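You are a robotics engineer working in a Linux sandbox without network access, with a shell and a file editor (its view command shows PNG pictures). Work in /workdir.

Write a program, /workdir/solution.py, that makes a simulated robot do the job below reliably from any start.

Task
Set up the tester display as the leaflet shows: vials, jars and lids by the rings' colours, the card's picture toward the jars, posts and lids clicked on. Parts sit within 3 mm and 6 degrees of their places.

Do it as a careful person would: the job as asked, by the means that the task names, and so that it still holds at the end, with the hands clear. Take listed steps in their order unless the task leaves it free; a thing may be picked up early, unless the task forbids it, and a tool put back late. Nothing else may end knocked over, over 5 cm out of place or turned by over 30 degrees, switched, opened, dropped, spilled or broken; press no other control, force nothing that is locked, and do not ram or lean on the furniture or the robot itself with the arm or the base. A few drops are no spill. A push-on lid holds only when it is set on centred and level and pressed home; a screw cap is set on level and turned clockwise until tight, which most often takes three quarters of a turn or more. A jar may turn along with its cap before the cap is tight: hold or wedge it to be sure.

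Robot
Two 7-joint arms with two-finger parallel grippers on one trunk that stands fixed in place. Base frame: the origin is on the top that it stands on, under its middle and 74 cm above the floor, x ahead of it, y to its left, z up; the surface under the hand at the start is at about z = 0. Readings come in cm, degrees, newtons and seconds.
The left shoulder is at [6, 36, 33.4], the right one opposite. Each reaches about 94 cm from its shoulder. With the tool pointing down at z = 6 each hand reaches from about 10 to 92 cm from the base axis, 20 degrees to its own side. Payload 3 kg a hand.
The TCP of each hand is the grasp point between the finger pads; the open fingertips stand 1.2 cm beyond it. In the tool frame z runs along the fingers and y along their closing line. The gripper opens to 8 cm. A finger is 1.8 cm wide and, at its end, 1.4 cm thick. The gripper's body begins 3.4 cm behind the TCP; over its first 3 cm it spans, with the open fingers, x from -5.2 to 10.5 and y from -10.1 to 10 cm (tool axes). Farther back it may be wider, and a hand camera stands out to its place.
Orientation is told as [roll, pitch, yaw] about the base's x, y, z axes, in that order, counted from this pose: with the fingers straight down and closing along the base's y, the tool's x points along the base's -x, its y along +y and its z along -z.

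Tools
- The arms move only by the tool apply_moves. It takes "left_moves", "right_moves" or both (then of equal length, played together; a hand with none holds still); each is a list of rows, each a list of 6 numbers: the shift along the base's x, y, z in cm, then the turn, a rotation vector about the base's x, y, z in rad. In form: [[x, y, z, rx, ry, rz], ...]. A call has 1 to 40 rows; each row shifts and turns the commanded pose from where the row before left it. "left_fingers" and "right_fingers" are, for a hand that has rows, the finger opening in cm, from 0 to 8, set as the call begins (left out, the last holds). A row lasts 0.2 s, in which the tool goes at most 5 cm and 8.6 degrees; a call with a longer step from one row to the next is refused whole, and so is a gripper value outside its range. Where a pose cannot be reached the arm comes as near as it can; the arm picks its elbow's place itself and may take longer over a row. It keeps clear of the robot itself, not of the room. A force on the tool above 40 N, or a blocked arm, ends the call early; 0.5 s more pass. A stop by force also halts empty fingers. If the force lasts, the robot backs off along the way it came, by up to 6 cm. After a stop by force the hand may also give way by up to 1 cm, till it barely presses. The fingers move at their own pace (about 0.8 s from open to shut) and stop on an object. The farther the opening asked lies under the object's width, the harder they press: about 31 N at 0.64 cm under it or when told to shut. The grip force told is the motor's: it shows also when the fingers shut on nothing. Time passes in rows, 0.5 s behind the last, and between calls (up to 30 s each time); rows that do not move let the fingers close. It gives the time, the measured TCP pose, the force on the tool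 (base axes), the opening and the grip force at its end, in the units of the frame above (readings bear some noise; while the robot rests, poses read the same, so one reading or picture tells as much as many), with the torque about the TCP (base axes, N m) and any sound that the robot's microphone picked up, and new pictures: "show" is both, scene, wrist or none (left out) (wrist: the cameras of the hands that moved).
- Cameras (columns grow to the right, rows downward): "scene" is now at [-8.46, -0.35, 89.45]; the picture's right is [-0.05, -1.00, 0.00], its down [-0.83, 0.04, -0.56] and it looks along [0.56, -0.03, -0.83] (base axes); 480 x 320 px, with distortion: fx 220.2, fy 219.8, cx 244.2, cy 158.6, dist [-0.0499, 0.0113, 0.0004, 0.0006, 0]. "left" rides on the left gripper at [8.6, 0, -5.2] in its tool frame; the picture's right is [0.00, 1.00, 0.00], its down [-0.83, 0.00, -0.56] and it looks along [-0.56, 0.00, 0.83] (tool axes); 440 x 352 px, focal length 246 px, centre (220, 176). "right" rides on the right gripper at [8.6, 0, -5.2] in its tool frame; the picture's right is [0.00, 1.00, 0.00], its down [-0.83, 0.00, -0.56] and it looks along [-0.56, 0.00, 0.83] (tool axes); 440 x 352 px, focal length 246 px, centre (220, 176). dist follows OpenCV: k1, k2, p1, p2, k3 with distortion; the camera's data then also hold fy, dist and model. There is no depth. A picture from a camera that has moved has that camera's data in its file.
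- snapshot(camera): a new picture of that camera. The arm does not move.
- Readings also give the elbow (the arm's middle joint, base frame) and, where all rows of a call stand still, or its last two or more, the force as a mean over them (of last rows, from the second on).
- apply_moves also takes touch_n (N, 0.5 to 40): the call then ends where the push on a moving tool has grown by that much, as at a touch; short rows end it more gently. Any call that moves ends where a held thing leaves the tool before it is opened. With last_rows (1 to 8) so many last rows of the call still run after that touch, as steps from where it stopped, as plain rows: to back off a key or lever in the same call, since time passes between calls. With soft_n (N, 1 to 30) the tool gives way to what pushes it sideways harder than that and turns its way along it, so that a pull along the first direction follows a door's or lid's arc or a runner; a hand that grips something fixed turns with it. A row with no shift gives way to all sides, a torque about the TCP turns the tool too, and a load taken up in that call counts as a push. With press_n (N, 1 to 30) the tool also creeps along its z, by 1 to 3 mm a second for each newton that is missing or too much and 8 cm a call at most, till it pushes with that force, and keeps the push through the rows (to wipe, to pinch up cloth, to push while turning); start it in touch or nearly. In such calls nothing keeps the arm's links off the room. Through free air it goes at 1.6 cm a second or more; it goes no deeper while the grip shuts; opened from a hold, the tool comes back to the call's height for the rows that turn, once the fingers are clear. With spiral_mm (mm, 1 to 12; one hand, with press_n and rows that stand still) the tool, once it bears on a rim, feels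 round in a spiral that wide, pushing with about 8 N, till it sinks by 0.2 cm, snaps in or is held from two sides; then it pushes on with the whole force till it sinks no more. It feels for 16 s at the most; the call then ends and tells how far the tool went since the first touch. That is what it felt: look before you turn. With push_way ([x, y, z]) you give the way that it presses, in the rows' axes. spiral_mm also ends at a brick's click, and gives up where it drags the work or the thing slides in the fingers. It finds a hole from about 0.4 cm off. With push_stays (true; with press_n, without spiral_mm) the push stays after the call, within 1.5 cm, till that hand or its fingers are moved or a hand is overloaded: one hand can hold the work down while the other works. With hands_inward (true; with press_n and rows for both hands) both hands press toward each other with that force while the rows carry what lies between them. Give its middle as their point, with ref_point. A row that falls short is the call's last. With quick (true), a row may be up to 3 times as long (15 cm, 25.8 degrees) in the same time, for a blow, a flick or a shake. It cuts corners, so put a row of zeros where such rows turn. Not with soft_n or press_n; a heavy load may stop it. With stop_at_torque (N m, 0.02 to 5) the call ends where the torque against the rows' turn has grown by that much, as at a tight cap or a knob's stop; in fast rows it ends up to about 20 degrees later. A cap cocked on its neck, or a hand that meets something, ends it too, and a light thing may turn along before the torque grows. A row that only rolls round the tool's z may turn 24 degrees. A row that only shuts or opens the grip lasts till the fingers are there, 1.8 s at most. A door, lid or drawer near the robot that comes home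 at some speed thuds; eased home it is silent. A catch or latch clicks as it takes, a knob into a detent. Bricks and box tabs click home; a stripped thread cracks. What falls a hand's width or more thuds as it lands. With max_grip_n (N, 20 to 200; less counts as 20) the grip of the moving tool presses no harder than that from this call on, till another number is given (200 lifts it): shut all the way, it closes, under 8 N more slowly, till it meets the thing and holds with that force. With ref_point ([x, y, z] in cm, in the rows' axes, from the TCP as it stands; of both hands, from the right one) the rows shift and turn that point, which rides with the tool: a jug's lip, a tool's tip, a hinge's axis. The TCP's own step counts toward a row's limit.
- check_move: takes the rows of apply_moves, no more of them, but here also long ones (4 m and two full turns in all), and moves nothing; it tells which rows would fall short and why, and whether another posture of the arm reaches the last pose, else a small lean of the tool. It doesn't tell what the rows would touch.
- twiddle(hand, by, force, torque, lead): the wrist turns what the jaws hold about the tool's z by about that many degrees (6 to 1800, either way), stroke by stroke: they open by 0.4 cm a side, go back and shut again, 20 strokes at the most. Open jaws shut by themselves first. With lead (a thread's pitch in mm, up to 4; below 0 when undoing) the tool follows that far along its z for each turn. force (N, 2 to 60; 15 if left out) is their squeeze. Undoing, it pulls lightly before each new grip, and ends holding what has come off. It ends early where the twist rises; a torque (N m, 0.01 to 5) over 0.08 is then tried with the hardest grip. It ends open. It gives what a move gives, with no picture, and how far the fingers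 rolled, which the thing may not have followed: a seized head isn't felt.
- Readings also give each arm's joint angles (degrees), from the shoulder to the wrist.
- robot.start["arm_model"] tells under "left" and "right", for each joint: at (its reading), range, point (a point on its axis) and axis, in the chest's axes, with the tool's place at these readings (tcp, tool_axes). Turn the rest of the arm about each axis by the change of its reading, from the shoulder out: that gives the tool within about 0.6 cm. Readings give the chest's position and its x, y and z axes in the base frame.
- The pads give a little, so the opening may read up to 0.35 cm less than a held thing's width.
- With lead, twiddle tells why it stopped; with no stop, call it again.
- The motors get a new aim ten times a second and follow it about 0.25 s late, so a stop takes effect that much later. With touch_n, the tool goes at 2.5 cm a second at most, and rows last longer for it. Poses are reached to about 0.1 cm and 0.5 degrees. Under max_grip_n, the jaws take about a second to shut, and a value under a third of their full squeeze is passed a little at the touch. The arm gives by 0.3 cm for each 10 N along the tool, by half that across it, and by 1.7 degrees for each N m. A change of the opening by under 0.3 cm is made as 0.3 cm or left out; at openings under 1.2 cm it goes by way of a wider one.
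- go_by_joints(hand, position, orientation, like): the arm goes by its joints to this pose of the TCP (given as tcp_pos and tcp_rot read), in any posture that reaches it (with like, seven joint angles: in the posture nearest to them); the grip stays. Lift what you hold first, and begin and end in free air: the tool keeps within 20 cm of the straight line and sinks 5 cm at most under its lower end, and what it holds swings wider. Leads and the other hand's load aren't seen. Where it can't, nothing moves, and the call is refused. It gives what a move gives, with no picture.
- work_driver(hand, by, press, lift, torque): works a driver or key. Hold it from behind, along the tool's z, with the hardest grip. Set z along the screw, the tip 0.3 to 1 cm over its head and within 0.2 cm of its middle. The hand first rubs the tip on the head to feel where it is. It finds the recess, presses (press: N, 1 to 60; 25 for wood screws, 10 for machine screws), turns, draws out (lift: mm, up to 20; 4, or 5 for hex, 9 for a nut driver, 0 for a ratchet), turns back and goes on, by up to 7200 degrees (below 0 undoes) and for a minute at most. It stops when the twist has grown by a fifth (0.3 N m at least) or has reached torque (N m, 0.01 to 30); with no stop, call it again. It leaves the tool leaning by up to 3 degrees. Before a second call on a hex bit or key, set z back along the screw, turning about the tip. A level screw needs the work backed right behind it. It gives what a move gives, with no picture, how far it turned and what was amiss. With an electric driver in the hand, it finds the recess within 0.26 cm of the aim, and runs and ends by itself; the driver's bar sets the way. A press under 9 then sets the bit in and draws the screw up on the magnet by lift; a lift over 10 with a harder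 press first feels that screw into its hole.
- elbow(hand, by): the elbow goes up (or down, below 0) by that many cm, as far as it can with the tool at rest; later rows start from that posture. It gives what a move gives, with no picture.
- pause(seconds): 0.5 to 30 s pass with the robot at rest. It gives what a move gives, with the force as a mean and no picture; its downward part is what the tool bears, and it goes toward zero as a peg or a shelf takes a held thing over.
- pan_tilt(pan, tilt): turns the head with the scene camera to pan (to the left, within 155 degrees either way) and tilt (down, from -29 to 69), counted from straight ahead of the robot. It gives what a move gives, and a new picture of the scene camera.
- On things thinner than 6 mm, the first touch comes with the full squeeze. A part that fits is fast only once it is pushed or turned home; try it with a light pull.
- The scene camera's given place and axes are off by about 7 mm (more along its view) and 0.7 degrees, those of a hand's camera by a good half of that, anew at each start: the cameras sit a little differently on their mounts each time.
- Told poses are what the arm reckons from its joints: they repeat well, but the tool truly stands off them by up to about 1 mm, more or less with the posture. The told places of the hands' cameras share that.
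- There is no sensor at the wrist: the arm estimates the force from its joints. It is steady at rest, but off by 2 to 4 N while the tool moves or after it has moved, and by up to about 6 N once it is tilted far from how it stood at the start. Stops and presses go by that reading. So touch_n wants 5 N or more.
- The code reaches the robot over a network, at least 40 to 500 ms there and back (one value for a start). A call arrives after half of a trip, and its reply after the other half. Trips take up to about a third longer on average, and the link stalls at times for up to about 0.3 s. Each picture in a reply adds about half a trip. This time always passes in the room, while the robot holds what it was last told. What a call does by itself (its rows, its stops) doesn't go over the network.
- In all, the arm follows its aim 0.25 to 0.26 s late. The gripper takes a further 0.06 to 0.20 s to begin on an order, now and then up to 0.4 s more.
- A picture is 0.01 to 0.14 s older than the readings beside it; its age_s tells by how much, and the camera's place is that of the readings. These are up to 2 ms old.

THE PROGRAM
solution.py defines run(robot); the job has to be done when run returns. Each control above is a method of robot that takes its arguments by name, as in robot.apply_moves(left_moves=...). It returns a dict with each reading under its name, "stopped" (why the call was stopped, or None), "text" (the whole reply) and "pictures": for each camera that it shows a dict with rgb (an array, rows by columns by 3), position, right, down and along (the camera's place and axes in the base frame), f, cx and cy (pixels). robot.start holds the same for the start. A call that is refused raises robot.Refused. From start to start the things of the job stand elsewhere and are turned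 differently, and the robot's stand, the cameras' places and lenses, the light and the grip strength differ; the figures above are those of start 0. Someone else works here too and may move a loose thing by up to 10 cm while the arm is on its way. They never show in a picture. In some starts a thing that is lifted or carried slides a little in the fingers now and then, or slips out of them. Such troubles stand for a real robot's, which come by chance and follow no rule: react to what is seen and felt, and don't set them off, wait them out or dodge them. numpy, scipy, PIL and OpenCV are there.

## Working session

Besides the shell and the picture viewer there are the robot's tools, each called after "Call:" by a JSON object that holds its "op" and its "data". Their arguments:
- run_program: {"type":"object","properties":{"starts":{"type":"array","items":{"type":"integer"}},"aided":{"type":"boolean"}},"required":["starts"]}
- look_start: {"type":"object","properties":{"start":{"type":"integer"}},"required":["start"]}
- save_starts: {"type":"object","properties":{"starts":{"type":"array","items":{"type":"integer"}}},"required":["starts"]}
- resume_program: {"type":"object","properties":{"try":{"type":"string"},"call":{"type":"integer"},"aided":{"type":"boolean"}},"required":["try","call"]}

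Start 0 reads:
t: 0.0
left_tcp_pos: [57.82, 34.18, 25.15]
left_tcp_rot: [0.0, 0.0, 0.0]
left_wrist_force: [0.0, 0.0, 0.0]
left_wrist_torque: [0.0, 0.0, 0.0]
left_finger_gap: 8.02
left_finger_force: 0.1
left_joint angles: [1.2, 0.8, 0.8, 130.2, -0.1, 49.0, 2.0]
left_elbow: [14.7, 35.7, 64.9]
right_tcp_pos: [62.13, -17.45, 27.8]
right_tcp_rot: [0.0, 0.0, 0.1]
right_wrist_force: [0.0, 0.0, 0.0]
right_wrist_torque: [0.0, 0.0, 0.0]
right_finger_gap: 8.02
right_finger_force: 0.1
right_joint angles: [12.7, 10.5, 5.8, 113.4, -1.3, 56.3, 19.1]
right_elbow: [19.3, -32.1, 63.0]
chest position: [-0.02, 0.0, 33.4]
chest axes: [[1.0, 0.0, 0.0], [0.0, 1.0, 0.0], [0.0, 0.0, 1.0]]
head pan, tilt: [-2.7, 56.1]
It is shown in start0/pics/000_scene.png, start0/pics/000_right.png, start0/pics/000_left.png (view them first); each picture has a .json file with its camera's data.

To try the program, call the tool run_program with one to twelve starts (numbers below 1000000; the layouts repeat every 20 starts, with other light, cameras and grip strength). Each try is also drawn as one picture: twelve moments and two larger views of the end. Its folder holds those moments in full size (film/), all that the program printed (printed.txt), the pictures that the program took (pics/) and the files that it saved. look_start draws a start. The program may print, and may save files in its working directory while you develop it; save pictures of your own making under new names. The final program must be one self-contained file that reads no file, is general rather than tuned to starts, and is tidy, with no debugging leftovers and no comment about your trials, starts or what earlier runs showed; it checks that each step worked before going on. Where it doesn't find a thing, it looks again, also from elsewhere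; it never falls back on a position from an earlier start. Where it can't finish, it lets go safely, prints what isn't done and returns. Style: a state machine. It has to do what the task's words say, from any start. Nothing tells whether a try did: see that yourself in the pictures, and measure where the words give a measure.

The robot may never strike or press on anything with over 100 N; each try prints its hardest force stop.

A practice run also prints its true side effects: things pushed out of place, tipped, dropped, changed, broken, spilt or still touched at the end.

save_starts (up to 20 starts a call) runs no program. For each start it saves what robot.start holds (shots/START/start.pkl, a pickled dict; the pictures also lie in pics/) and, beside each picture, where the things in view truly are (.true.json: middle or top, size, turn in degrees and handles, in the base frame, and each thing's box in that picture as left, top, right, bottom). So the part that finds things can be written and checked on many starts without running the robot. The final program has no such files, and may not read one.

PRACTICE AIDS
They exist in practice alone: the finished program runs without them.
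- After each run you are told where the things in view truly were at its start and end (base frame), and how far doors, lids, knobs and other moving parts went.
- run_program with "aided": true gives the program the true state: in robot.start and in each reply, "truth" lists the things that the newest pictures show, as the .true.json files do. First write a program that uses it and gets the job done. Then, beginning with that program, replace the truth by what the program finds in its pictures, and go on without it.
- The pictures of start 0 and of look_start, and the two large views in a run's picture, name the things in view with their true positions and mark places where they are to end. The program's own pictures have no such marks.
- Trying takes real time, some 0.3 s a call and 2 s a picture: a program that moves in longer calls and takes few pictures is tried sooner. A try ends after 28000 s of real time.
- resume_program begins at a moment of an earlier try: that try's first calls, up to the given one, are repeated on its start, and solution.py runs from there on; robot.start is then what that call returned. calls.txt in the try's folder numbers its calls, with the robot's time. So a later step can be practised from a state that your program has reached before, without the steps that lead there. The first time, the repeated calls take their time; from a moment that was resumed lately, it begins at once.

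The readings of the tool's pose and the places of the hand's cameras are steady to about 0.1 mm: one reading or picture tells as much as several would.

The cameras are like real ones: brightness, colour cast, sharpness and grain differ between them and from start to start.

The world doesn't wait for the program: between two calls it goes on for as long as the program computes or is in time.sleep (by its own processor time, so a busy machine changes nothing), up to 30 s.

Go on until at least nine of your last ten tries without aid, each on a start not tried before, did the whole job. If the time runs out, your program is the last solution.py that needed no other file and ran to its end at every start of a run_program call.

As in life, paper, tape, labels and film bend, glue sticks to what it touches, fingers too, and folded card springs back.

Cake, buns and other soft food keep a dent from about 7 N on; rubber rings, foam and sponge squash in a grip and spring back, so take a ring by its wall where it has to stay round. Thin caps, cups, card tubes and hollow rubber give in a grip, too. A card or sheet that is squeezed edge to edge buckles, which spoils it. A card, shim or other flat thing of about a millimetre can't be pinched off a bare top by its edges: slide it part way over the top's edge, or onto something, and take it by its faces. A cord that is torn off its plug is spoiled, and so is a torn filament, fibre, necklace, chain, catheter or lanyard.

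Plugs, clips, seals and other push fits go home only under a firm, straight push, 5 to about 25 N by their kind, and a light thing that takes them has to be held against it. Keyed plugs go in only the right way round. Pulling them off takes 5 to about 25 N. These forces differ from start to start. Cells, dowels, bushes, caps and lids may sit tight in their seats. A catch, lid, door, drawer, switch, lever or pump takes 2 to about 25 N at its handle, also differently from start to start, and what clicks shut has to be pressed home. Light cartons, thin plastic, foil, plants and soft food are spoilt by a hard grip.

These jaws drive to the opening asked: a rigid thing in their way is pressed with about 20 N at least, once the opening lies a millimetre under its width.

```bash
cd /workdir; ls -laR . | head -50; cat start0/pics/*.json; nproc; free -g; python3 -c "import cv2, scipy, numpy; print(cv2.__version__, scipy.__version__, numpy.__version__)"; python3 --version; pip list 2>/dev/null
```

```text
.:
total 16
drwxr-xr-x  4 agent agent 4096 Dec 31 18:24 .
drwxr-xr-x 22 root  root  4096 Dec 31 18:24 ..
drwxr-xr-x  2 agent agent 4096 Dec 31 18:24 pics
drwxr-xr-x  3 agent agent 4096 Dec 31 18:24 start0

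./pics:
total 8
drwxr-xr-x 2 agent agent 4096 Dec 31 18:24 .
drwxr-xr-x 4 agent agent 4096 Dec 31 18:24 ..

./start0:
total 12
drwxr-xr-x 3 agent agent 4096 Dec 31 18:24 .
drwxr-xr-x 4 agent agent 4096 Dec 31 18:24 ..
drwxr-xr-x 2 agent agent 4096 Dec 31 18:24 pics

./start0/pics:
total 680
drwxr-xr-x 2 agent agent   4096 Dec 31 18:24 .
drwxr-xr-x 3 agent agent   4096 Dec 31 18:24 ..
-rw-r--r-- 1 agent agent    188 Jan  1  1970 000_left.json
-rw-r--r-- 1 agent agent 219770 Jan  1  1970 000_left.png
-rw-r--r-- 1 agent agent    192 Jan  1  1970 000_right.json
-rw-r--r-- 1 agent agent 206091 Jan  1  1970 000_right.png
-rw-r--r-- 1 agent agent    273 Jan  1  1970 000_scene.json
-rw-r--r-- 1 agent agent 244780 Jan  1  1970 000_scene.png
{"position": [49.17, 34.17, 30.37], "right": [0.0002, 1.0, 0.0001], "down": [0.828, -0.0001, 0.5608], "along": [0.5608, -0.0, -0.828], "f": 245.9, "cx": 220.0, "cy": 176.0, "age_s": 0.129}{"position": [53.57, -17.53, 32.93], "right": [-0.0018, 1.0, -0.0009], "down": [0.8275, 0.002, 0.5615], "along": [0.5615, 0.0002, -0.8275], "f": 245.9, "cx": 220.0, "cy": 176.0, "age_s": 0.11}{"position": [-8.46, -0.35, 89.45], "right": [-0.0467, -0.9989, 0.0], "down": [-0.8292, 0.0388, -0.5577], "along": [0.5571, -0.026, -0.8301], "f": 220.2, "cx": 244.2, "cy": 158.6, "fy": 219.8, "dist": [-0.0499, 0.0113, 0.0004, 0.0006, 0], "model": "radial", "age_s": 0.127}2
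               total        used        free      shared  buff/cache   available
Mem:               3           0           3           0           0           3
Swap:              0           0           0
4.12.0 1.16.1 2.3.5
Python 3.13.15
```

View /workdir/start0/pics/000_scene.png

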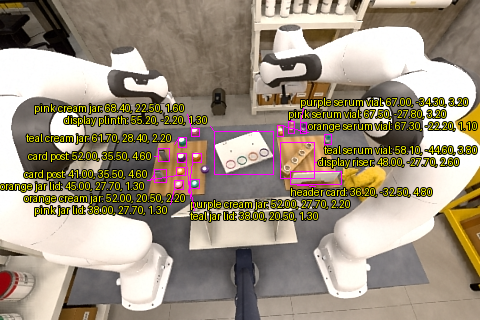

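View /workdir/start0/pics/000_right.png

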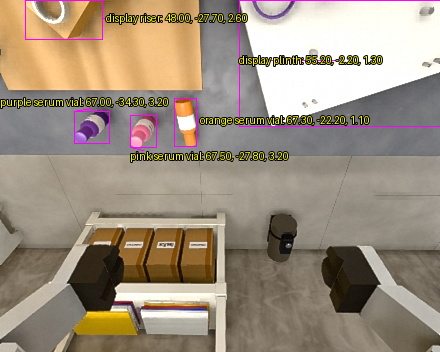

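View /workdir/start0/pics/000_left.png

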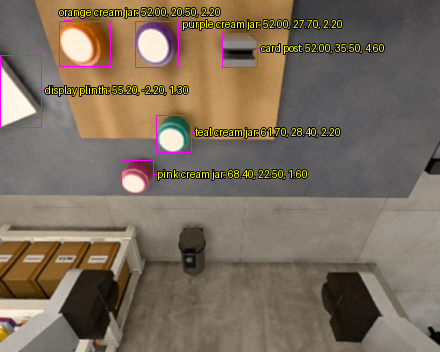

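Call:
{"op": "save_starts", "data": {"starts": [0,1,2,3,4,5,6,7,8,9,10,11,12,13,14,15,16,17,18,19]}}

```text
shots/0: start.pkl, pics/000_scene.true.json, pics/000_right.true.json, pics/000_left.true.json
shots/1: start.pkl, pics/000_scene.true.json, pics/000_right.true.json, pics/000_left.true.json
shots/2: start.pkl, pics/000_scene.true.json, pics/000_right.true.json, pics/000_left.true.json
shots/3: start.pkl, pics/000_scene.true.json, pics/000_right.true.json, pics/000_left.true.json
shots/4: start.pkl, pics/000_scene.true.json, pics/000_right.true.json, pics/000_left.true.json
shots/5: start.pkl, pics/000_scene.true.json, pics/000_right.true.json, pics/000_left.true.json
shots/6: start.pkl, pics/000_scene.true.json, pics/000_right.true.json, pics/000_left.true.json
shots/7: start.pkl, pics/000_scene.true.json, pics/000_right.true.json, pics/000_left.true.json
shots/8: start.pkl, pics/000_scene.true.json, pics/000_right.true.json, pics/000_left.true.json
shots/9: start.pkl, pics/000_scene.true.json, pics/000_right.true.json, pics/000_left.true.json
shots/10: start.pkl, pics/000_scene.true.json, pics/000_right.true.json, pics/000_left.true.json
shots/11: start.pkl, pics/000_scene.true.json, pics/000_right.true.json, pics/000_left.true.json
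shots/12: start.pkl, pics/000_scene.true.json, pics/000_right.true.json, pics/000_left.true.json
shots/13: start.pkl, pics/000_scene.true.json, pics/000_right.true.json, pics/000_left.true.json
shots/14: start.pkl, pics/000_scene.true.json, pics/000_right.true.json, pics/000_left.true.json
shots/15: start.pkl, pics/000_scene.true.json, pics/000_right.true.json, pics/000_left.true.json
shots/16: start.pkl, pics/000_scene.true.json, pics/000_right.true.json, pics/000_left.true.json
shots/17: start.pkl, pics/000_scene.true.json, pics/000_right.true.json, pics/000_left.true.json
shots/18: start.pkl, pics/000_scene.true.json, pics/000_right.true.json, pics/000_left.true.json
shots/19: start.pkl, pics/000_scene.true.json, pics/000_right.true.json, pics/000_left.true.json
```

Call:
{"op": "look_start", "data": {"start": 1}}

```text
t: 0.0
left_tcp_pos: [61.13, 31.52, 32.76]
left_tcp_rot: [0.0, 0.0, 0.0]
left_wrist_force: [0.0, 0.0, 0.0]
left_wrist_torque: [0.0, 0.0, 0.0]
left_finger_gap: 8.0
left_finger_force: 0.1
left_joint angles: [4.2, 1.2, 0.4, 117.8, 0.0, 61.1, 4.6]
left_elbow: [14.9, 35.29, 64.82]
right_tcp_pos: [54.33, -22.1, 25.19]
right_tcp_rot: [0.0, 0.0, 0.1]
right_wrist_force: [0.0, 0.0, 0.0]
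right_wrist_torque: [0.0, 0.0, 0.0]
right_finger_gap: 8.0
right_finger_force: 0.1
right_joint angles: [11.7, -1.7, 4.4, 133.3, 0.1, 48.4, 15.8]
right_elbow: [12.98, -33.9, 65.19]
chest position: [-0.01, 0.0, 33.4]
chest axes: [[1.0, 0.0, 0.0], [0.0, 1.0, 0.0], [0.0, 0.0, 1.0]]
head pan, tilt: [2.7, 57.1]
pictures: runs/002_start1/pics/000_scene.png, runs/002_start1/pics/000_right.png, runs/002_start1/pics/000_left.png
```

```bash
cd /workdir; ls; ls -R shots/0; cat shots/0/pics/000_scene.true.json; echo; cat shots/0/pics/000_right.true.json; python3 -c "
import pickle
d=pickle.load(open('shots/0/start.pkl','rb'))
for k,v in d.items():
    if k=='pictures':
        for c,p in v.items(): print(c,{kk:(vv if kk!='rgb' else vv.shape) for kk,vv in p.items()})
    else: print(k,':',v)
"
```

```text
pics
runs
shots
start0
shots/0:
pics
start.pkl

shots/0/pics:
000_left.json
000_left.png
000_left.true.json
000_right.json
000_right.png
000_right.true.json
000_scene.json
000_scene.png
000_scene.true.json
{"time_s": 0.0, "things": [{"name": "display plinth", "centre": [55.2, -2.2, 1.3], "size": [24.4, 17.6, 2.6], "yaw": -70.0, "tilt": 0, "foot_top_z": [0.0, 2.6], "box": [214, 131, 273, 174]}, {"name": "display riser", "centre": [48.0, -27.7, 2.6], "size": [21.6, 4.4, 4.0], "yaw": 134.0, "tilt": 0, "foot_top_z": [0.6, 4.6], "box": [280, 142, 314, 178]}, {"name": "header card", "centre": [36.2, -32.5, 4.8], "size": [20.0, 0.4, 8.4], "yaw": 90.0, "tilt": 0, "foot_top_z": [0.6, 9.0], "box": [290, 171, 341, 184]}, {"name": "pink serum vial", "centre": [67.5, -27.8, 3.2], "size": [2.2, 2.2, 6.3], "yaw": 174.0, "tilt": 0, "foot_top_z": [0.0, 6.3], "box": [288, 121, 294, 133]}, {"name": "pink cream jar", "centre": [68.4, 22.5, 1.6], "size": [3.8, 3.8, 3.1], "yaw": -172.0, "tilt": 0, "foot_top_z":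 [0.0, 3.1], "box": [191, 128, 199, 136]}, {"name": "teal serum vial", "centre": [58.1, -44.6, 3.8], "size": [2.2, 2.2, 6.3], "yaw": -179.0, "tilt": 0, "foot_top_z": [0.6, 6.9], "box": [324, 134, 331, 144]}, {"name": "teal cream jar", "centre": [61.7, 28.4, 2.2], "size": [3.8, 3.8, 3.1], "yaw": -111.0, "tilt": 0, "foot_top_z": [0.6, 3.7], "box": [178, 137, 186, 147]}, {"name": "orange serum vial", "centre": [67.3, -22.2, 1.1], "size": [2.2, 2.2, 6.3], "yaw": 96.0, "tilt": 90, "foot_top_z": [-0.4, 2.6], "box": [277, 125, 283, 136]}, {"name": "orange cream jar", "centre": [52.0, 20.5, 2.2], "size": [3.8, 3.8, 3.1], "yaw": 90.0, "tilt": 0, "foot_top_z": [0.6, 3.7], "box": [192, 153, 201, 162]}, {"name": "purple serum vial", "centre": [67.0, -34.3, 3.2], "size": [2.2, 2.2, 6.3], "yaw": -44.0, "tilt": 0, "foot_top_z": [0.0, 6.3], "box": [300, 122, 306, 133]}, {"name": "purple cream jar", "centre": [52.0, 27.7, 2.2], "size": [3.8, 3.8, 3.1], "yaw": 90.0, "tilt": 0, "foot_top_z": [0.6, 3.7], "box": [177, 153, 186, 162]}, {"name": "card post", "centre": [41.0, 35.5, 4.6], "size": [2.6, 1.8, 8.0], "yaw": 90.0, "tilt": 0, "foot_top_z": [0.6, 8.6], "box": [154, 169, 166, 182]}, {"name": "card post", "centre": [52.0, 35.5, 4.6], "size": [2.6, 1.8, 8.0], "yaw": 90.0, "tilt": 0, "foot_top_z": [0.6, 8.6], "box": [158, 148, 169, 161]}, {"name": "pink jar lid", "centre": [38.0, 27.7, 1.3], "size": [3.8, 3.8, 1.3], "yaw": 90.0, "tilt": 0, "foot_top_z": [0.6, 1.9], "box": [174, 180, 183, 189]}, {"name": "teal jar lid", "centre": [38.0, 20.5, 1.3], "size": [3.8, 3.8, 1.3], "yaw": 90.0, "tilt": 0, "foot_top_z": [0.6, 1.9], "box": [190, 179, 199, 188]}, {"name": "orange jar lid", "centre": [45.0, 27.7, 1.3], "size": [3.8, 3.8, 1.3], "yaw": 90.0, "tilt": 0, "foot_top_z": [0.6, 1.9], "box": [176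, 167, 185, 175]}]}
{"time_s": 0.0, "things": [{"name": "display plinth", "centre": [55.2, -2.2, 1.3], "size": [24.4, 17.6, 2.6], "yaw": -70.0, "tilt": 0, "foot_top_z": [0.0, 2.6], "box": [239, 0, 440, 126]}, {"name": "display riser", "centre": [48.0, -27.7, 2.6], "size": [21.6, 4.4, 4.0], "yaw": 134.0, "tilt": 0, "foot_top_z": [0.6, 4.6], "box": [25, 0, 102, 39]}, {"name": "header card", "centre": [36.2, -32.5, 4.8], "size": [20.0, 0.4, 8.4], "yaw": 90.0, "tilt": 0, "foot_top_z": [0.6, 9.0]}, {"name": "pink serum vial", "centre": [67.5, -27.8, 3.2], "size": [2.2, 2.2, 6.3], "yaw": 174.0, "tilt": 0, "foot_top_z": [0.0, 6.3], "box": [130, 115, 156, 147]}, {"name": "pink cream jar", "centre": [68.4, 22.5, 1.6], "size": [3.8, 3.8, 3.1], "yaw": -172.0, "tilt": 0, "foot_top_z": [0.0, 3.1]}, {"name": "teal serum vial", "centre": [58.1, -44.6, 3.8], "size": [2.2, 2.2, 6.3], "yaw": -179.0, "tilt": 0, "foot_top_z": [0.6, 6.9]}, {"name": "teal cream jar", "centre": [61.7, 28.4, 2.2], "size": [3.8, 3.8, 3.1], "yaw": -111.0, "tilt": 0, "foot_top_z": [0.6, 3.7]}, {"name": "orange serum vial", "centre": [67.3, -22.2, 1.1], "size": [2.2, 2.2, 6.3], "yaw": 96.0, "tilt": 90, "foot_top_z": [-0.4, 2.6], "box": [174, 98, 196, 146]}, {"name": "orange cream jar", "centre": [52.0, 20.5, 2.2], "size": [3.8, 3.8, 3.1], "yaw": 90.0, "tilt": 0, "foot_top_z": [0.6, 3.7]}, {"name": "purple serum vial", "centre": [67.0, -34.3, 3.2], "size": [2.2, 2.2, 6.3], "yaw": -44.0, "tilt": 0, "foot_top_z": [0.0, 6.3], "box": [74, 111, 109, 143]}, {"name": "purple cream jar", "centre": [52.0, 27.7, 2.2], "size": [3.8, 3.8, 3.1], "yaw": 90.0, "tilt": 0, "foot_top_z": [0.6, 3.7]}, {"name": "card post", "centre": [41.0, 35.5, 4.6], "size": [2.6, 1.8, 8.0], "yaw": 90.0, "tilt": 0, "foot_top_z": [0.6, 8.6]}, {"name":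 "card post", "centre": [52.0, 35.5, 4.6], "size": [2.6, 1.8, 8.0], "yaw": 90.0, "tilt": 0, "foot_top_z": [0.6, 8.6]}, {"name": "pink jar lid", "centre": [38.0, 27.7, 1.3], "size": [3.8, 3.8, 1.3], "yaw": 90.0, "tilt": 0, "foot_top_z": [0.6, 1.9]}, {"name": "teal jar lid", "centre": [38.0, 20.5, 1.3], "size": [3.8, 3.8, 1.3], "yaw": 90.0, "tilt": 0, "foot_top_z": [0.6, 1.9]}, {"name": "orange jar lid", "centre": [45.0, 27.7, 1.3], "size": [3.8, 3.8, 1.3], "yaw": 90.0, "tilt": 0, "foot_top_z": [0.6, 1.9]}]}stopped : None
text : t: 0.0
left_tcp_pos: [57.82, 34.18, 25.15]
left_tcp_rot: [0.0, 0.0, 0.0]
left_wrist_force: [0.0, 0.0, 0.0]
left_wrist_torque: [0.0, 0.0, 0.0]
left_finger_gap: 8.02
left_finger_force: 0.1
left_joint angles: [1.2, 0.8, 0.8, 130.2, -0.1, 49.0, 2.0]
left_elbow: [14.7, 35.7, 64.9]
right_tcp_pos: [62.13, -17.45, 27.8]
right_tcp_rot: [0.0, 0.0, 0.1]
right_wrist_force: [0.0, 0.0, 0.0]
right_wrist_torque: [0.0, 0.0, 0.0]
right_finger_gap: 8.02
right_finger_force: 0.1
right_joint angles: [12.7, 10.5, 5.8, 113.4, -1.3, 56.3, 19.1]
right_elbow: [19.3, -32.1, 63.0]
chest position: [-0.02, 0.0, 33.4]
chest axes: [[1.0, 0.0, 0.0], [0.0, 1.0, 0.0], [0.0, 0.0, 1.0]]
head pan, tilt: [-2.7, 56.1]
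t : 0.0
left_tcp_pos : [57.82, 34.18, 25.15]
left_tcp_rot : [0.0, 0.0, 0.0]
left_wrist_force : [0.0, 0.0, 0.0]
left_wrist_torque : [0.0, 0.0, 0.0]
left_finger_gap : 8.02
left_finger_force : 0.1
left_joint angles : [1.2, 0.8, 0.8, 130.2, -0.1, 49.0, 2.0]
left_elbow : [14.7, 35.7, 64.9]
right_tcp_pos : [62.13, -17.45, 27.8]
right_tcp_rot : [0.0, 0.0, 0.1]
right_wrist_force : [0.0, 0.0, 0.0]
right_wrist_torque : [0.0, 0.0, 0.0]
right_finger_gap : 8.02
right_finger_force : 0.1
right_joint angles : [12.7, 10.5, 5.8, 113.4, -1.3, 56.3, 19.1]
right_elbow : [19.3, -32.1, 63.0]
chest position : [-0.02, 0.0, 33.4]
chest axes : [[1.0, 0.0, 0.0], [0.0, 1.0, 0.0], [0.0, 0.0, 1.0]]
head pan, tilt : [-2.7, 56.1]
scene {'position': array([-8.46, -0.35, 89.45]), 'right': array([-0.0467, -0.9989,  0.    ]), 'down': array([-0.8292,  0.0388, -0.5577]), 'along': array([ 0.5571, -0.026 , -0.8301]), 'f': 220.2, 'cx': 244.2, 'cy': 158.6, 'fy': 219.8, 'dist': array([-0.0499,  0.0113,  0.0004,  0.0006,  0.    ]), 'model': 'radial', 'age_s': 0.127, 'rgb': (320, 480, 3)}
right {'position': array([ 53.57, -17.53,  32.93]), 'right': array([-1.8e-03,  1.0e+00, -9.0e-04]), 'down': array([0.8275, 0.002 , 0.5615]), 'along': array([ 5.615e-01,  2.000e-04, -8.275e-01]), 'f': 245.9, 'cx': 220.0, 'cy': 176.0, 'age_s': 0.11, 'rgb': (352, 440, 3)}
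left {'position': array([49.17, 34.17, 30.37]), 'right': array([2.e-04, 1.e+00, 1.e-04]), 'down': array([ 8.280e-01, -1.000e-04,  5.608e-01]), 'along': array([ 0.5608, -0.    , -0.828 ]), 'f': 245.9, 'cx': 220.0, 'cy': 176.0, 'age_s': 0.129, 'rgb': (352, 440, 3)}
arm_model : {'left': {'at': [1.24, 0.82, 0.77, 130.24, -0.06, 48.98, 2.03], 'range': [[-164.0, 164.0], [-99.0, 99.0], [-164.0, 164.0], [6.0, 174.0], [-164.0, 164.0], [-33.0, 179.0], [-209.0, 119.0]], 'point': [[6.0, 36.0, 0.0], [6.0, 36.0, 0.0], [6.45, 35.99, 31.6], [14.7, 35.7, 31.48], [49.05, 34.49, 12.47], [49.05, 34.49, 12.47], [57.83, 34.18, 1.77]], 'axis': [[0.0, 0.0, -1.0], [0.0217, 0.9998, 0.0], [-0.0144, 0.0003, -0.9999], [0.0352, 0.9994, -0.0002], [-0.7535, 0.0266, 0.6569], [0.0358, 0.9994, 0.0006], [0.0008, -0.0006, 1.0]], 'slides': [False, False, False, False, False, False, False], 'tcp': [57.83, 34.19, -8.23], 'tool_axes': [[-1.0, 0.0004, 0.0008], [0.0004, 1.0, 0.0006], [-0.0008, 0.0006, -1.0]]}, 'right': {'at': [12.75, 10.48, 5.81, 113.36, -1.28, 56.26, 19.09], 'range': [[-164.0, 164.0], [-99.0, 99.0], [-164.0, 164.0], [6.0, 174.0], [-164.0, 164.0], [-33.0, 179.0], [-209.0, 119.0]], 'point': [[6.0, -36.0, 0.0], [6.0, -36.0, 0.0], [11.61, -34.73, 31.08], [19.29, -32.14, 29.58], [53.84, -20.33, 15.09], [53.84, -20.33, 15.09], [62.14, -17.44, 4.38]], 'axis': [[0.0, 0.0, 1.0], [-0.2207, 0.9753, 0.0], [0.1774, 0.0401, 0.9833], [-0.3166, 0.9484, 0.0184], [0.7851, 0.2728, -0.556], [-0.3284, 0.9445, -0.0002], [-0.0006, -0.0004, -1.0]], 'slides': [False, False, False, False, False, False, False], 'tcp': [62.14, -17.45, -5.62], 'tool_axes': [[-1.0, -0.0014, 0.0006], [-0.0014, 1.0, -0.0004], [-0.0006, -0.0004, -1.0]]}}
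```

View /workdir/runs/002_start1/pics/000_scene.png

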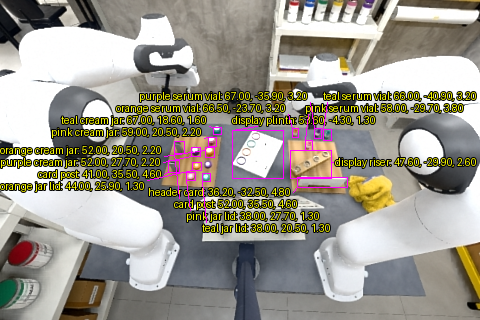

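```bash
cd /workdir; python3 -c "
import json
for s in range(20):
    t=json.load(open(f'shots/{s}/pics/000_scene.true.json'))
    names={}
    for c in ['scene','left','right']:
        for th in json.load(open(f'shots/{s}/pics/000_{c}.true.json'))['things']:
            names[(th['name'],tuple(th['centre']))]=th
    print('---',s,len(names), [k for k in t if k not in('things','time_s')])
    for k,th in names.items():
        ex={kk:v for kk,v in th.items() if kk not in ('name','centre','size','yaw','tilt','foot_top_z','box')}
        print('  ',th['name'],th['centre'],th['size'],th['yaw'],th['tilt'],ex or '')
" > /tmp/all.txt; head -130 /tmp/all.txt
mkdir -p tmp; python3 -c "
import cv2
im=cv2.imread('shots/0/pics/000_scene.png')
cv2.imwrite('tmp/a.png',cv2.resize(im[100:270,130:400],None,fx=5,fy=5,interpolation=cv2.INTER_CUBIC))
"
```

```text
--- 0 16 []
   display plinth [55.2, -2.2, 1.3] [24.4, 17.6, 2.6] -70.0 0 
   display riser [48.0, -27.7, 2.6] [21.6, 4.4, 4.0] 134.0 0 
   header card [36.2, -32.5, 4.8] [20.0, 0.4, 8.4] 90.0 0 
   pink serum vial [67.5, -27.8, 3.2] [2.2, 2.2, 6.3] 174.0 0 
   pink cream jar [68.4, 22.5, 1.6] [3.8, 3.8, 3.1] -172.0 0 
   teal serum vial [58.1, -44.6, 3.8] [2.2, 2.2, 6.3] -179.0 0 
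   teal cream jar [61.7, 28.4, 2.2] [3.8, 3.8, 3.1] -111.0 0 
   orange serum vial [67.3, -22.2, 1.1] [2.2, 2.2, 6.3] 96.0 90 
   orange cream jar [52.0, 20.5, 2.2] [3.8, 3.8, 3.1] 90.0 0 
   purple serum vial [67.0, -34.3, 3.2] [2.2, 2.2, 6.3] -44.0 0 
   purple cream jar [52.0, 27.7, 2.2] [3.8, 3.8, 3.1] 90.0 0 
   card post [41.0, 35.5, 4.6] [2.6, 1.8, 8.0] 90.0 0 
   card post [52.0, 35.5, 4.6] [2.6, 1.8, 8.0] 90.0 0 
   pink jar lid [38.0, 27.7, 1.3] [3.8, 3.8, 1.3] 90.0 0 
   teal jar lid [38.0, 20.5, 1.3] [3.8, 3.8, 1.3] 90.0 0 
   orange jar lid [45.0, 27.7, 1.3] [3.8, 3.8, 1.3] 90.0 0 
--- 1 16 []
   display plinth [53.6, -4.3, 1.3] [24.4, 17.6, 2.6] 157.0 0 
   display riser [47.6, -29.9, 2.6] [21.6, 4.4, 4.0] 122.0 0 
   header card [36.2, -32.5, 4.8] [20.0, 0.4, 8.4] 90.0 0 
   pink serum vial [58.0, -29.7, 3.8] [2.2, 2.2, 6.3] 90.0 0 
   pink cream jar [59.0, 20.5, 2.2] [3.8, 3.8, 3.1] 90.0 0 
   teal serum vial [66.0, -40.9, 3.2] [2.2, 2.2, 6.3] -92.0 0 
   teal cream jar [67.0, 18.6, 1.6] [3.8, 3.8, 3.1] 165.0 0 
   orange serum vial [66.5, -23.7, 3.2] [2.2, 2.2, 6.3] 60.0 0 
   orange cream jar [52.0, 20.5, 2.2] [3.8, 3.8, 3.1] 90.0 0 
   purple serum vial [67.0, -35.9, 3.2] [2.2, 2.2, 6.3] 108.0 0 
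   purple cream jar [52.0, 27.7, 2.2] [3.8, 3.8, 3.1] 90.0 0 
   card post [41.0, 35.5, 4.6] [2.6, 1.8, 8.0] 90.0 0 
   card post [52.0, 35.5, 4.6] [2.6, 1.8, 8.0] 90.0 0 
   pink jar lid [38.0, 27.7, 1.3] [3.8, 3.8, 1.3] 90.0 0 
   teal jar lid [38.0, 20.5, 1.3] [3.8, 3.8, 1.3] 90.0 0 
   orange jar lid [44.0, 25.9, 1.3] [3.8, 3.8, 1.3] -104.0 0 
--- 2 16 []
   display plinth [51.3, 3.3, 1.3] [24.4, 17.6, 2.6] -107.0 0 
   display riser [46.5, -27.5, 2.6] [21.6, 4.4, 4.0] 90.0 0 
   header card [36.2, -27.5, 4.8] [20.0, 0.4, 8.4] 90.0 0 
   pink serum vial [59.1, -27.3, 3.8] [2.2, 2.2, 6.3] 7.0 0 
   pink cream jar [67.6, 32.8, 1.6] [3.8, 3.8, 3.1] 168.0 0 
   teal serum vial [66.7, -33.4, 1.1] [2.2, 2.2, 6.3] -91.0 90 
   teal cream jar [59.0, 32.7, 2.2] [3.8, 3.8, 3.1] 90.0 0 
   orange serum vial [67.6, -17.1, 3.2] [2.2, 2.2, 6.3] 137.0 0 
   orange cream jar [52.0, 25.5, 2.2] [3.8, 3.8, 3.1] 90.0 0 
   purple serum vial [65.4, -26.3, 3.2] [2.2, 2.2, 6.3] 68.0 0 
   purple cream jar [52.0, 32.7, 2.2] [3.8, 3.8, 3.1] 90.0 0 
   card post [41.0, 40.5, 4.6] [2.6, 1.8, 8.0] 90.0 0 
   card post [52.0, 40.5, 4.6] [2.6, 1.8, 8.0] 90.0 0 
   pink jar lid [38.0, 32.7, 1.3] [3.8, 3.8, 1.3] 90.0 0 
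   teal jar lid [38.0, 25.5, 1.3] [3.8, 3.8, 1.3] 90.0 0 
   orange jar lid [45.0, 32.7, 1.3] [3.8, 3.8, 1.3] 90.0 0 
--- 3 16 []
   display plinth [54.0, -6.2, 1.3] [24.4, 17.6, 2.6] 177.0 0 
   display riser [49.1, -42.2, 2.6] [21.6, 4.4, 4.0] 21.0 0 
   header card [35.8, -35.0, 4.8] [20.0, 0.4, 8.4] 89.0 0 
   pink serum vial [65.7, -32.9, 3.2] [2.2, 2.2, 6.3] 168.0 0 
   pink cream jar [58.8, 13.0, 2.2] [3.8, 3.8, 3.1] 125.0 0 
   teal serum vial [67.4, -48.5, 3.2] [2.2, 2.2, 6.3] 119.0 0 
   teal cream jar [67.2, 25.3, 1.6] [3.8, 3.8, 3.1] -176.0 0 
   orange serum vial [54.2, -29.6, 3.8] [2.2, 2.2, 6.3] 10.0 0 
   orange cream jar [51.4, 13.3, 2.2] [3.8, 3.8, 3.1] -147.0 0 
   purple serum vial [66.1, -42.4, 3.2] [2.2, 2.2, 6.3] -77.0 0 
   purple cream jar [52.0, 22.7, 2.2] [3.8, 3.8, 3.1] 90.0 0 
   card post [41.0, 30.5, 4.6] [2.6, 1.8, 8.0] 90.0 0 
   card post [52.0, 30.5, 4.6] [2.6, 1.8, 8.0] 90.0 0 
   pink jar lid [38.0, 22.7, 1.3] [3.8, 3.8, 1.3] 90.0 0 
   teal jar lid [38.0, 15.5, 1.3] [3.8, 3.8, 1.3] 90.0 0 
   orange jar lid [45.0, 22.7, 1.3] [3.8, 3.8, 1.3] 90.0 0 
--- 4 16 []
   display plinth [54.3, -6.2, 1.3] [24.4, 17.6, 2.6] 170.0 0 
   display riser [48.9, -32.8, 2.6] [21.6, 4.4, 4.0] -99.0 0 
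   header card [35.8, -38.0, 4.8] [20.0, 0.4, 8.4] 92.0 0 
   pink serum vial [67.3, -27.6, 3.2] [2.2, 2.2, 6.3] 4.0 0 
   pink cream jar [67.6, 11.1, 1.6] [3.8, 3.8, 3.1] -6.0 0 
   teal serum vial [54.3, -48.0, 3.8] [2.2, 2.2, 6.3] 68.0 0 
   teal cream jar [64.5, 21.8, 1.9] [3.8, 3.8, 3.1] -22.0 12 
   orange serum vial [58.3, -28.5, 3.8] [2.2, 2.2, 6.3] -167.0 0 
   orange cream jar [52.0, 15.5, 2.2] [3.8, 3.8, 3.1] 90.0 0 
   purple serum vial [66.6, -43.5, 1.1] [2.2, 2.2, 6.3] -90.0 90 
   purple cream jar [52.0, 22.7, 2.2] [3.8, 3.8, 3.1] 90.0 0 
   card post [41.0, 30.5, 4.6] [2.6, 1.8, 8.0] 90.0 0 
   card post [52.0, 30.5, 4.6] [2.6, 1.8, 8.0] 90.0 0 
   pink jar lid [38.0, 22.7, 1.3] [3.8, 3.8, 1.3] 90.0 0 
   teal jar lid [38.8, 14.6, 1.3] [3.8, 3.8, 1.3] 178.0 0 
   orange jar lid [45.0, 22.7, 1.3] [3.8, 3.8, 1.3] 90.0 0 
--- 5 16 []
   display plinth [49.4, 10.5, 1.3] [24.4, 17.6, 2.6] 176.0 0 
   display riser [65.5, -15.6, 2.4] [21.6, 4.4, 4.0] -100.0 5 
   header card [36.2, -22.5, 4.8] [20.0, 0.4, 8.4] 90.0 0 
   pink serum vial [53.6, -21.1, 3.8] [2.2, 2.2, 6.3] 64.0 0 
   pink cream jar [67.1, 35.5, 1.6] [3.8, 3.8, 3.1] 4.0 0 
   teal serum vial [52.7, -30.4, 3.8] [2.2, 2.2, 6.3] 130.0 0 
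   teal cream jar [60.8, 38.6, 2.2] [3.8, 3.8, 3.1] 43.0 0 
   orange serum vial [54.1, -14.2, 3.8] [2.2, 2.2, 6.3] 113.0 0 
   orange cream jar [52.0, 30.5, 2.2] [3.8, 3.8, 3.1] 90.0 0 
   purple serum vial [58.0, -25.3, 3.8] [2.2, 2.2, 6.3] 90.0 0 
   purple cream jar [52.0, 37.7, 2.2] [3.8, 3.8, 3.1] 90.0 0 
   card post [41.0, 45.5, 4.6] [2.6, 1.8, 8.0] 90.0 0 
   card post [52.0, 45.5, 4.6] [2.6, 1.8, 8.0] 90.0 0 
   pink jar lid [38.0, 37.7, 1.3] [3.8, 3.8, 1.3] 90.0 0 
   teal jar lid [38.0, 30.5, 1.3] [3.8, 3.8, 1.3] 90.0 0 
   orange jar lid [45.0, 37.7, 1.3] [3.8, 3.8, 1.3] 90.0 0 
--- 6 16 []
   display plinth [55.5, 8.9, 1.3] [24.4, 17.6, 2.6] 166.0 0 
   display riser [46.5, -22.5, 2.6] [21.6, 4.4, 4.0] 90.0 0 
   header card [36.2, -22.5, 4.8] [20.0, 0.4, 8.4] 90.0 0 
   pink serum vial [54.1, -20.8, 3.8] [2.2, 2.2, 6.3] -143.0 0 
   pink cream jar [58.8, 30.9, 2.2] [3.8, 3.8, 3.1] -173.0 0 
   teal serum vial [62.1, -27.1, 3.8] [2.2, 2.2, 6.3] 103.0 0 
   teal cream jar [68.4, 35.4, 1.6] [3.8, 3.8, 3.1] 37.0 0 
   orange serum vial [54.4, -12.6, 3.8] [2.2, 2.2, 6.3] -8.0 0 
   orange cream jar [52.8, 31.2, 2.2] [3.8, 3.8, 3.1] 93.0 0 
   purple serum vial [58.0, -25.3, 3.8] [2.2, 2.2, 6.3] 90.0 0 
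   purple cream jar [52.4, 38.3, 2.2] [3.8, 3.8, 3.1] 93.0 0 
   card post [41.0, 45.5, 4.6] [2.6, 1.8, 8.0] 93.0 0 
   card post [52.0, 46.1, 4.6] [2.6, 1.8, 8.0] 93.0 0 
   pink jar lid [38.4, 37.6, 1.3] [3.8, 3.8, 1.3] 93.0 0 
   teal jar lid [38.8, 30.4, 1.3] [3.8, 3.8, 1.3] 93.0 0 
   orange jar lid [45.4, 38.0, 1.3] [3.8, 3.8, 1.3] 93.0 0 
--- 7 16 []
   display plinth [52.7, 0.0, 1.3] [24.4, 17.6, 2.6] -167.0 0 
   display riser [42.6, -34.5, 2.6] [21.6, 4.4, 4.0] -84.0 0 
   header card [36.2, -32.5, 4.8] [20.0, 0.4, 8.4] 90.0 0 
   pink serum vial [53.8, -28.5, 3.8] [2.2, 2.2, 6.3] 37.0 0 
   pink cream jar [68.5, 16.5, 1.6] [3.8, 3.8, 3.1] 53.0 0 
   teal serum vial [67.5, -35.6, 3.2] [2.2, 2.2, 6.3] 11.0 0 
   teal cream jar [59.0, 27.7, 2.2] [3.8, 3.8, 3.1] 90.0 0 
   orange serum vial [58.5, -26.4, 3.8] [2.2, 2.2, 6.3] -74.0 0 
   orange cream jar [52.0, 20.5, 2.2] [3.8, 3.8, 3.1] 90.0 0 
   purple serum vial [54.5, -34.7, 3.8] [2.2, 2.2, 6.3] -103.0 0 
```

View /workdir/tmp/a.png

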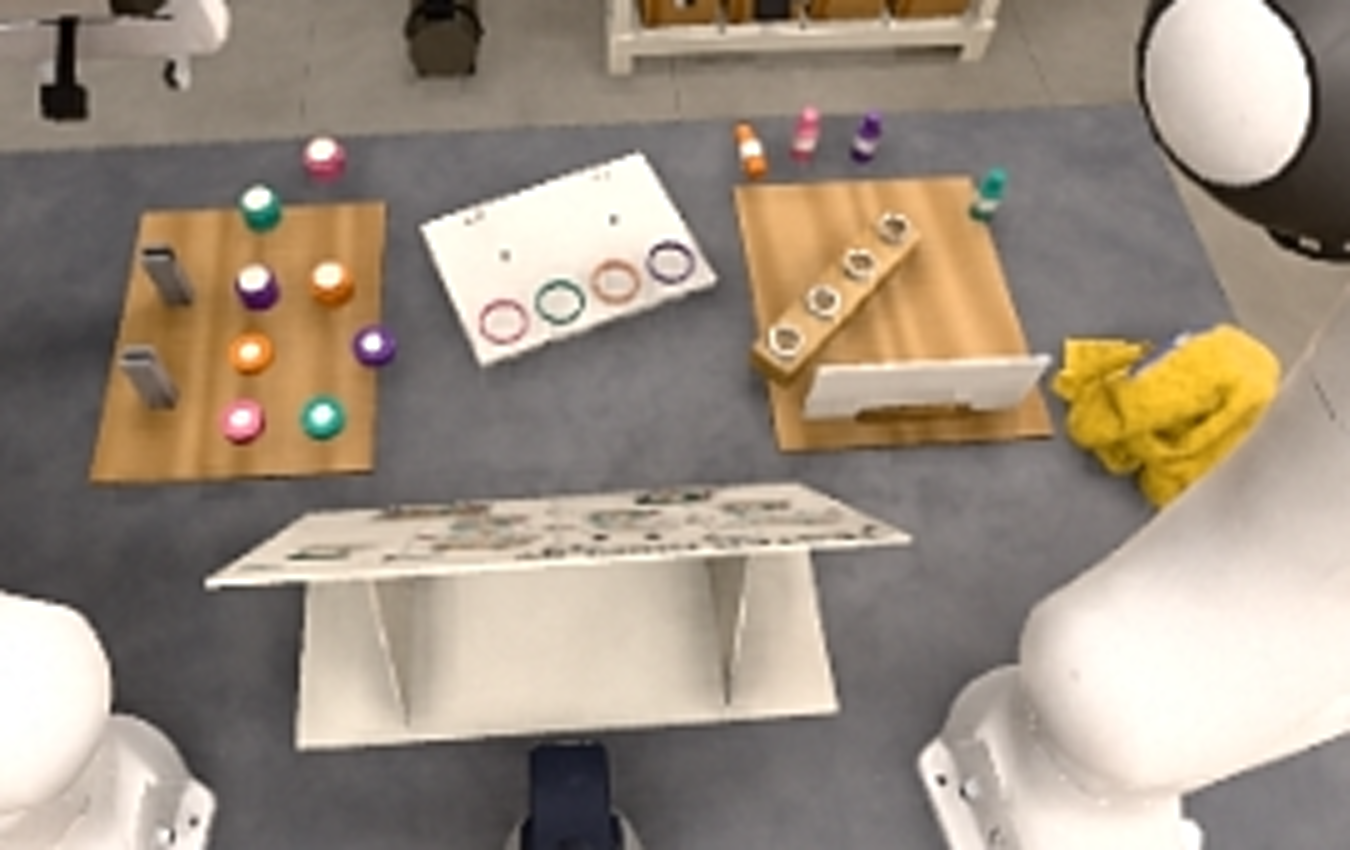

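```bash
cd /workdir; sed -n 130,400p /tmp/all.txt | sed -e 's/\[3.8, 3.8, 3.1\]//; s/\[3.8, 3.8, 1.3\]//; s/\[2.2, 2.2, 6.3\]//; s/\[2.6, 1.8, 8.0\]//; s/\[24.4, 17.6, 2.6\]//; s/\[21.6, 4.4, 4.0\]//; s/\[20.0, 0.4, 8.4\]//; s/serum //; s/cream //; s/display //' | tr -d '\n' | sed 's/---/\n---/g; s/  */ /g'
python3 -c "
import cv2, numpy as np
for k in range(4):
    ims=[]
    for s in range(k*6,k*6+6):
        im=cv2.imread(f'shots/{s%20}/pics/000_scene.png')
        im=cv2.resize(im[105:235,125:385],None,fx=3,fy=3,interpolation=cv2.INTER_CUBIC)
        cv2.putText(im,str(s%20),(5,25),0,1,(0,0,255),2)
        ims.append(im)
    cv2.imwrite(f'tmp/m{k}.png',np.vstack([np.hstack(ims[i:i+2]) for i in (0,2,4)]))
"
```

```text
 purple vial [54.5, -34.7, 3.8] -103.0 0 purple jar [50.0, 28.2, 2.2] 39.0 0 card post [41.0, 35.5, 4.6] 90.0 0 card post [52.0, 35.5, 4.6] 90.0 0 pink jar lid [38.0, 27.7, 1.3] 90.0 0 teal jar lid [38.0, 20.5, 1.3] 90.0 0 orange jar lid [43.7, 27.8, 1.3] -13.0 0 
--- 8 16 [] plinth [45.0, -1.8, 1.3] 88.0 0 riser [43.5, -27.1, 2.6] 76.0 0 header card [36.2, -32.5, 4.8] 90.0 0 pink vial [66.8, -30.1, 1.1] -88.0 90 pink jar [59.9, 21.2, 2.2] -148.0 0 teal vial [58.0, -44.5, 3.8] 60.0 0 teal jar [61.1, 28.2, 2.2] 89.0 0 orange vial [66.8, -24.9, 3.2] -35.0 0 orange jar [51.4, 19.8, 2.2] 90.0 0 purple vial [66.9, -35.1, 3.2] 129.0 0 purple jar [55.6, 27.0, 2.2] 90.0 0 card post [40.4, 34.8, 4.6] 90.0 0 card post [51.4, 34.8, 4.6] 90.0 0 pink jar lid [38.6, 25.1, 1.3] -159.0 0 teal jar lid [37.9, 18.3, 1.3] -116.0 0 orange jar lid [44.4, 27.0, 1.3] 90.0 0 
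--- 9 16 [] plinth [51.3, 8.3, 1.3] 87.0 0 riser [44.5, -22.5, 2.6] -71.0 0 header card [36.2, -22.5, 4.8] 90.0 0 pink vial [57.0, -19.3, 3.8] -134.0 0 pink jar [64.1, 26.1, 1.9] -37.0 14 teal vial [59.1, -39.0, 1.1] 3.0 90 teal jar [59.0, 37.7, 2.2] 90.0 0 orange vial [61.8, -14.9, 3.8] -94.0 0 orange jar [53.1, 26.9, 2.2] 50.0 0 purple vial [65.5, -26.2, 3.2] 147.0 0 purple jar [52.0, 37.7, 2.2] 90.0 0 card post [41.0, 45.5, 4.6] 90.0 0 card post [52.0, 45.5, 4.6] 90.0 0 pink jar lid [38.0, 37.7, 1.3] 90.0 0 teal jar lid [38.0, 30.5, 1.3] 90.0 0 orange jar lid [45.1, 35.6, 1.3] -13.0 0 
--- 10 16 [] plinth [56.3, -2.3, 1.3] -85.0 0 riser [46.0, -31.7, 2.6] 88.0 0 header card [35.7, -31.5, 4.8] 88.0 0 pink vial [67.3, -27.6, 3.2] -117.0 0 pink jar [61.0, 18.0, 2.2] 57.0 0 teal vial [52.7, -38.1, 3.8] -3.0 0 teal jar [67.7, 22.7, 1.6] -143.0 0 orange vial [61.2, -24.3, 3.8] 119.0 0 orange jar [52.0, 20.5, 2.2] 90.0 0 purple vial [66.0, -36.7, 3.2] 115.0 0 purple jar [54.1, 26.6, 2.2] 178.0 0 card post [41.0, 35.5, 4.6] 90.0 0 card post [52.0, 35.5, 4.6] 90.0 0 pink jar lid [38.0, 27.7, 1.3] 90.0 0 teal jar lid [38.0, 20.5, 1.3] 90.0 0 orange jar lid [45.0, 27.7, 1.3] 90.0 0 
--- 11 16 [] plinth [52.1, -6.9, 1.3] 151.0 0 riser [42.4, -34.0, 2.6] -85.0 0 header card [36.2, -37.5, 4.8] 90.0 0 pink vial [55.1, -33.4, 3.8] 84.0 0 pink jar [64.9, 20.2, 1.6] -37.0 0 teal vial [60.1, -49.4, 3.8] -54.0 0 teal jar [59.0, 22.7, 2.2] 90.0 0 orange vial [57.2, -27.2, 3.8] -109.0 0 orange jar [52.0, 15.5, 2.2] 90.0 0 purple vial [65.6, -38.5, 3.2] 116.0 0 purple jar [52.8, 24.5, 2.2] -142.0 0 card post [41.0, 30.5, 4.6] 90.0 0 card post [52.0, 30.5, 4.6] 90.0 0 pink jar lid [38.0, 22.7, 1.3] 90.0 0 teal jar lid [38.0, 15.5, 1.3] 90.0 0 orange jar lid [45.0, 22.7, 1.3] 90.0 0 
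--- 12 16 [] plinth [51.7, -0.9, 1.3] 151.0 0 riser [48.3, -32.4, 2.6] -107.0 0 header card [35.8, -33.1, 4.8] 90.0 0 pink vial [66.0, -26.5, 3.2] 172.0 0 pink jar [61.3, 18.3, 2.2] -124.0 0 teal vial [60.5, -38.7, 3.8] 93.0 0 teal jar [59.0, 27.7, 2.2] 90.0 0 orange vial [57.5, -24.5, 3.8] 90.0 0 orange jar [50.6, 17.0, 2.2] -1.0 0 purple vial [62.4, -33.6, 3.8] -101.0 0 purple jar [52.0, 27.7, 2.2] 90.0 0 card post [41.0, 35.5, 4.6] 90.0 0 card post [52.0, 35.5, 4.6] 90.0 0 pink jar lid [38.0, 27.7, 1.3] 90.0 0 teal jar lid [37.4, 19.5, 1.3] 63.0 0 orange jar lid [45.0, 27.7, 1.3] 90.0 0 
--- 13 16 [] plinth [57.3, 1.4, 1.3] 11.0 0 riser [47.5, -28.0, 2.6] 108.0 0 header card [36.2, -32.5, 4.8] 90.0 0 pink vial [67.9, -29.2, 3.2] 75.0 0 pink jar [59.0, 20.5, 2.2] 90.0 0 teal vial [56.2, -48.5, 1.1] 2.0 90 teal jar [66.8, 16.7, 1.6] 86.0 0 orange vial [56.0, -22.1, 3.8] -75.0 0 orange jar [52.0, 20.5, 2.2] 90.0 0 purple vial [61.2, -35.8, 3.8] 7.0 0 purple jar [52.0, 27.7, 2.2] 90.0 0 card post [41.0, 35.5, 4.6] 90.0 0 card post [52.0, 35.5, 4.6] 90.0 0 pink jar lid [38.0, 27.7, 1.3] 90.0 0 teal jar lid [38.0, 20.5, 1.3] 90.0 0 orange jar lid [45.0, 27.7, 1.3] 90.0 0 
--- 14 16 [] plinth [52.1, -2.0, 1.3] 82.0 0 riser [46.3, -31.9, 2.6] 91.0 0 header card [36.0, -32.0, 4.8] 91.0 0 pink vial [56.6, -30.1, 3.8] 68.0 0 pink jar [67.9, 20.3, 1.6] 155.0 0 teal vial [40.6, -38.0, 3.8] -48.0 0 teal jar [67.3, 28.1, 1.6] -132.0 0 orange vial [57.7, -23.4, 3.8] 91.0 0 orange jar [52.0, 20.5, 2.2] 90.0 0 purple vial [57.8, -34.6, 3.8] 91.0 0 purple jar [53.1, 27.3, 2.2] -28.0 0 card post [41.0, 35.5, 4.6] 90.0 0 card post [52.0, 35.5, 4.6] 90.0 0 pink jar lid [38.0, 27.7, 1.3] 90.0 0 teal jar lid [38.0, 20.5, 1.3] 90.0 0 orange jar lid [45.0, 27.7, 1.3] 90.0 0 
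--- 15 16 [] plinth [53.3, 8.8, 1.3] 157.0 0 riser [65.4, -24.8, 2.4] 98.0 6 header card [36.8, -20.6, 4.8] 89.0 0 pink vial [58.6, -18.3, 3.8] 89.0 0 pink jar [67.8, 38.7, 1.6] 130.0 0 teal vial [55.4, -30.4, 3.8] 141.0 0 teal jar [59.0, 37.7, 2.2] 90.0 0 orange vial [58.8, -12.7, 3.8] 89.0 0 orange jar [56.3, 29.3, 2.2] -2.0 0 purple vial [58.5, -23.9, 3.8] 89.0 0 purple jar [52.0, 37.7, 2.2] 90.0 0 card post [41.0, 45.5, 4.6] 90.0 0 card post [52.0, 45.5, 4.6] 90.0 0 pink jar lid [38.0, 37.7, 1.3] 90.0 0 teal jar lid [38.0, 30.5, 1.3] 90.0 0 orange jar lid [45.0, 37.7, 1.3] 90.0 0 
--- 16 16 [] plinth [51.3, -2.7, 1.3] 171.0 0 riser [66.5, -33.7, 2.3] 97.0 8 header card [36.2, -32.5, 4.8] 90.0 0 pink vial [56.3, -31.5, 3.8] 82.0 0 pink jar [67.5, 23.9, 1.6] 57.0 0 teal vial [48.5, -36.9, 3.8] 176.0 0 teal jar [59.0, 25.9, 2.2] 91.0 0 orange vial [55.0, -27.1, 3.8] 113.0 0 orange jar [52.1, 18.6, 2.2] 91.0 0 purple vial [58.0, -35.3, 3.8] 90.0 0 purple jar [52.0, 25.8, 2.2] 91.0 0 card post [40.9, 33.4, 4.6] 91.0 0 card post [51.9, 33.6, 4.6] 91.0 0 pink jar lid [38.0, 25.6, 1.3] 91.0 0 teal jar lid [38.1, 18.4, 1.3] 91.0 0 orange jar lid [45.0, 25.7, 1.3] 91.0 0 
--- 17 16 [] plinth [55.1, 8.3, 1.3] -8.0 0 riser [46.5, -17.8, 2.6] 124.0 0 header card [36.2, -27.5, 4.8] 90.0 0 pink vial [57.3, -25.5, 3.8] -42.0 0 pink jar [67.9, 23.7, 1.6] -110.0 0 teal vial [61.9, -43.3, 1.1] 3.0 90 teal jar [67.8, 31.1, 1.6] 21.0 0 orange vial [66.5, -19.4, 3.2] 60.0 0 orange jar [51.8, 25.8, 2.2] 91.0 0 purple vial [61.7, -29.2, 3.8] -72.0 0 purple jar [51.7, 33.0, 2.2] 91.0 0 card post [40.6, 40.6, 4.6] 91.0 0 card post [51.6, 40.8, 4.6] 91.0 0 pink jar lid [37.7, 32.7, 1.3] 91.0 0 teal jar lid [37.0, 26.5, 1.3] 124.0 0 orange jar lid [44.5, 33.9, 1.3] -70.0 0 
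--- 18 16 [] plinth [47.1, 5.9, 1.3] -48.0 0 riser [58.6, -18.2, 2.6] 111.0 0 header card [55.7, -32.7, 4.8] 135.0 0 pink vial [70.0, -14.6, 3.8] 102.0 0 pink jar [34.8, 23.2, 2.2] 122.0 0 teal vial [83.1, -19.6, 3.2] 59.0 0 teal jar [33.8, 34.6, 1.6] -66.0 0 orange vial [64.8, -10.3, 3.8] 155.0 0 orange jar [29.3, 15.9, 2.2] 135.0 0 purple vial [81.0, -14.7, 3.2] 34.0 0 purple jar [22.4, 20.7, 2.2] 40.0 0 card post [11.0, 18.7, 4.6] 135.0 0 card post [18.7, 26.5, 4.6] 135.0 0 pink jar lid [14.4, 11.1, 1.3] 135.0 0 teal jar lid [19.4, 6.0, 1.3] 135.0 0 orange jar lid [19.3, 16.1, 1.3] 135.0 0 
--- 19 16 [] plinth [53.3, -7.2, 1.3] 154.0 0 riser [47.1, -33.7, 2.6] 104.0 0 header card [36.2, -37.5, 4.8] 90.0 0 pink vial [61.1, -34.6, 3.8] -166.0 0 pink jar [68.8, 17.3, 1.6] 66.0 0 teal vial [66.8, -50.2, 1.1] -95.0 90 teal jar [61.1, 22.9, 2.2] -18.0 0 orange vial [62.4, -30.1, 3.8] -5.0 0 orange jar [52.0, 15.5, 2.2] 90.0 0 purple vial [60.1, -42.0, 3.8] 133.0 0 purple jar [52.0, 22.7, 2.2] 90.0 0 card post [41.0, 30.5, 4.6] 90.0 0 card post [52.0, 30.5, 4.6] 90.0 0 pink jar lid [38.0, 22.7, 1.3] 90.0 0 teal jar lid [38.0, 15.5, 1.3] 90.0 0 orange jar lid [45.0, 22.7, 1.3] 90.0 0 
```

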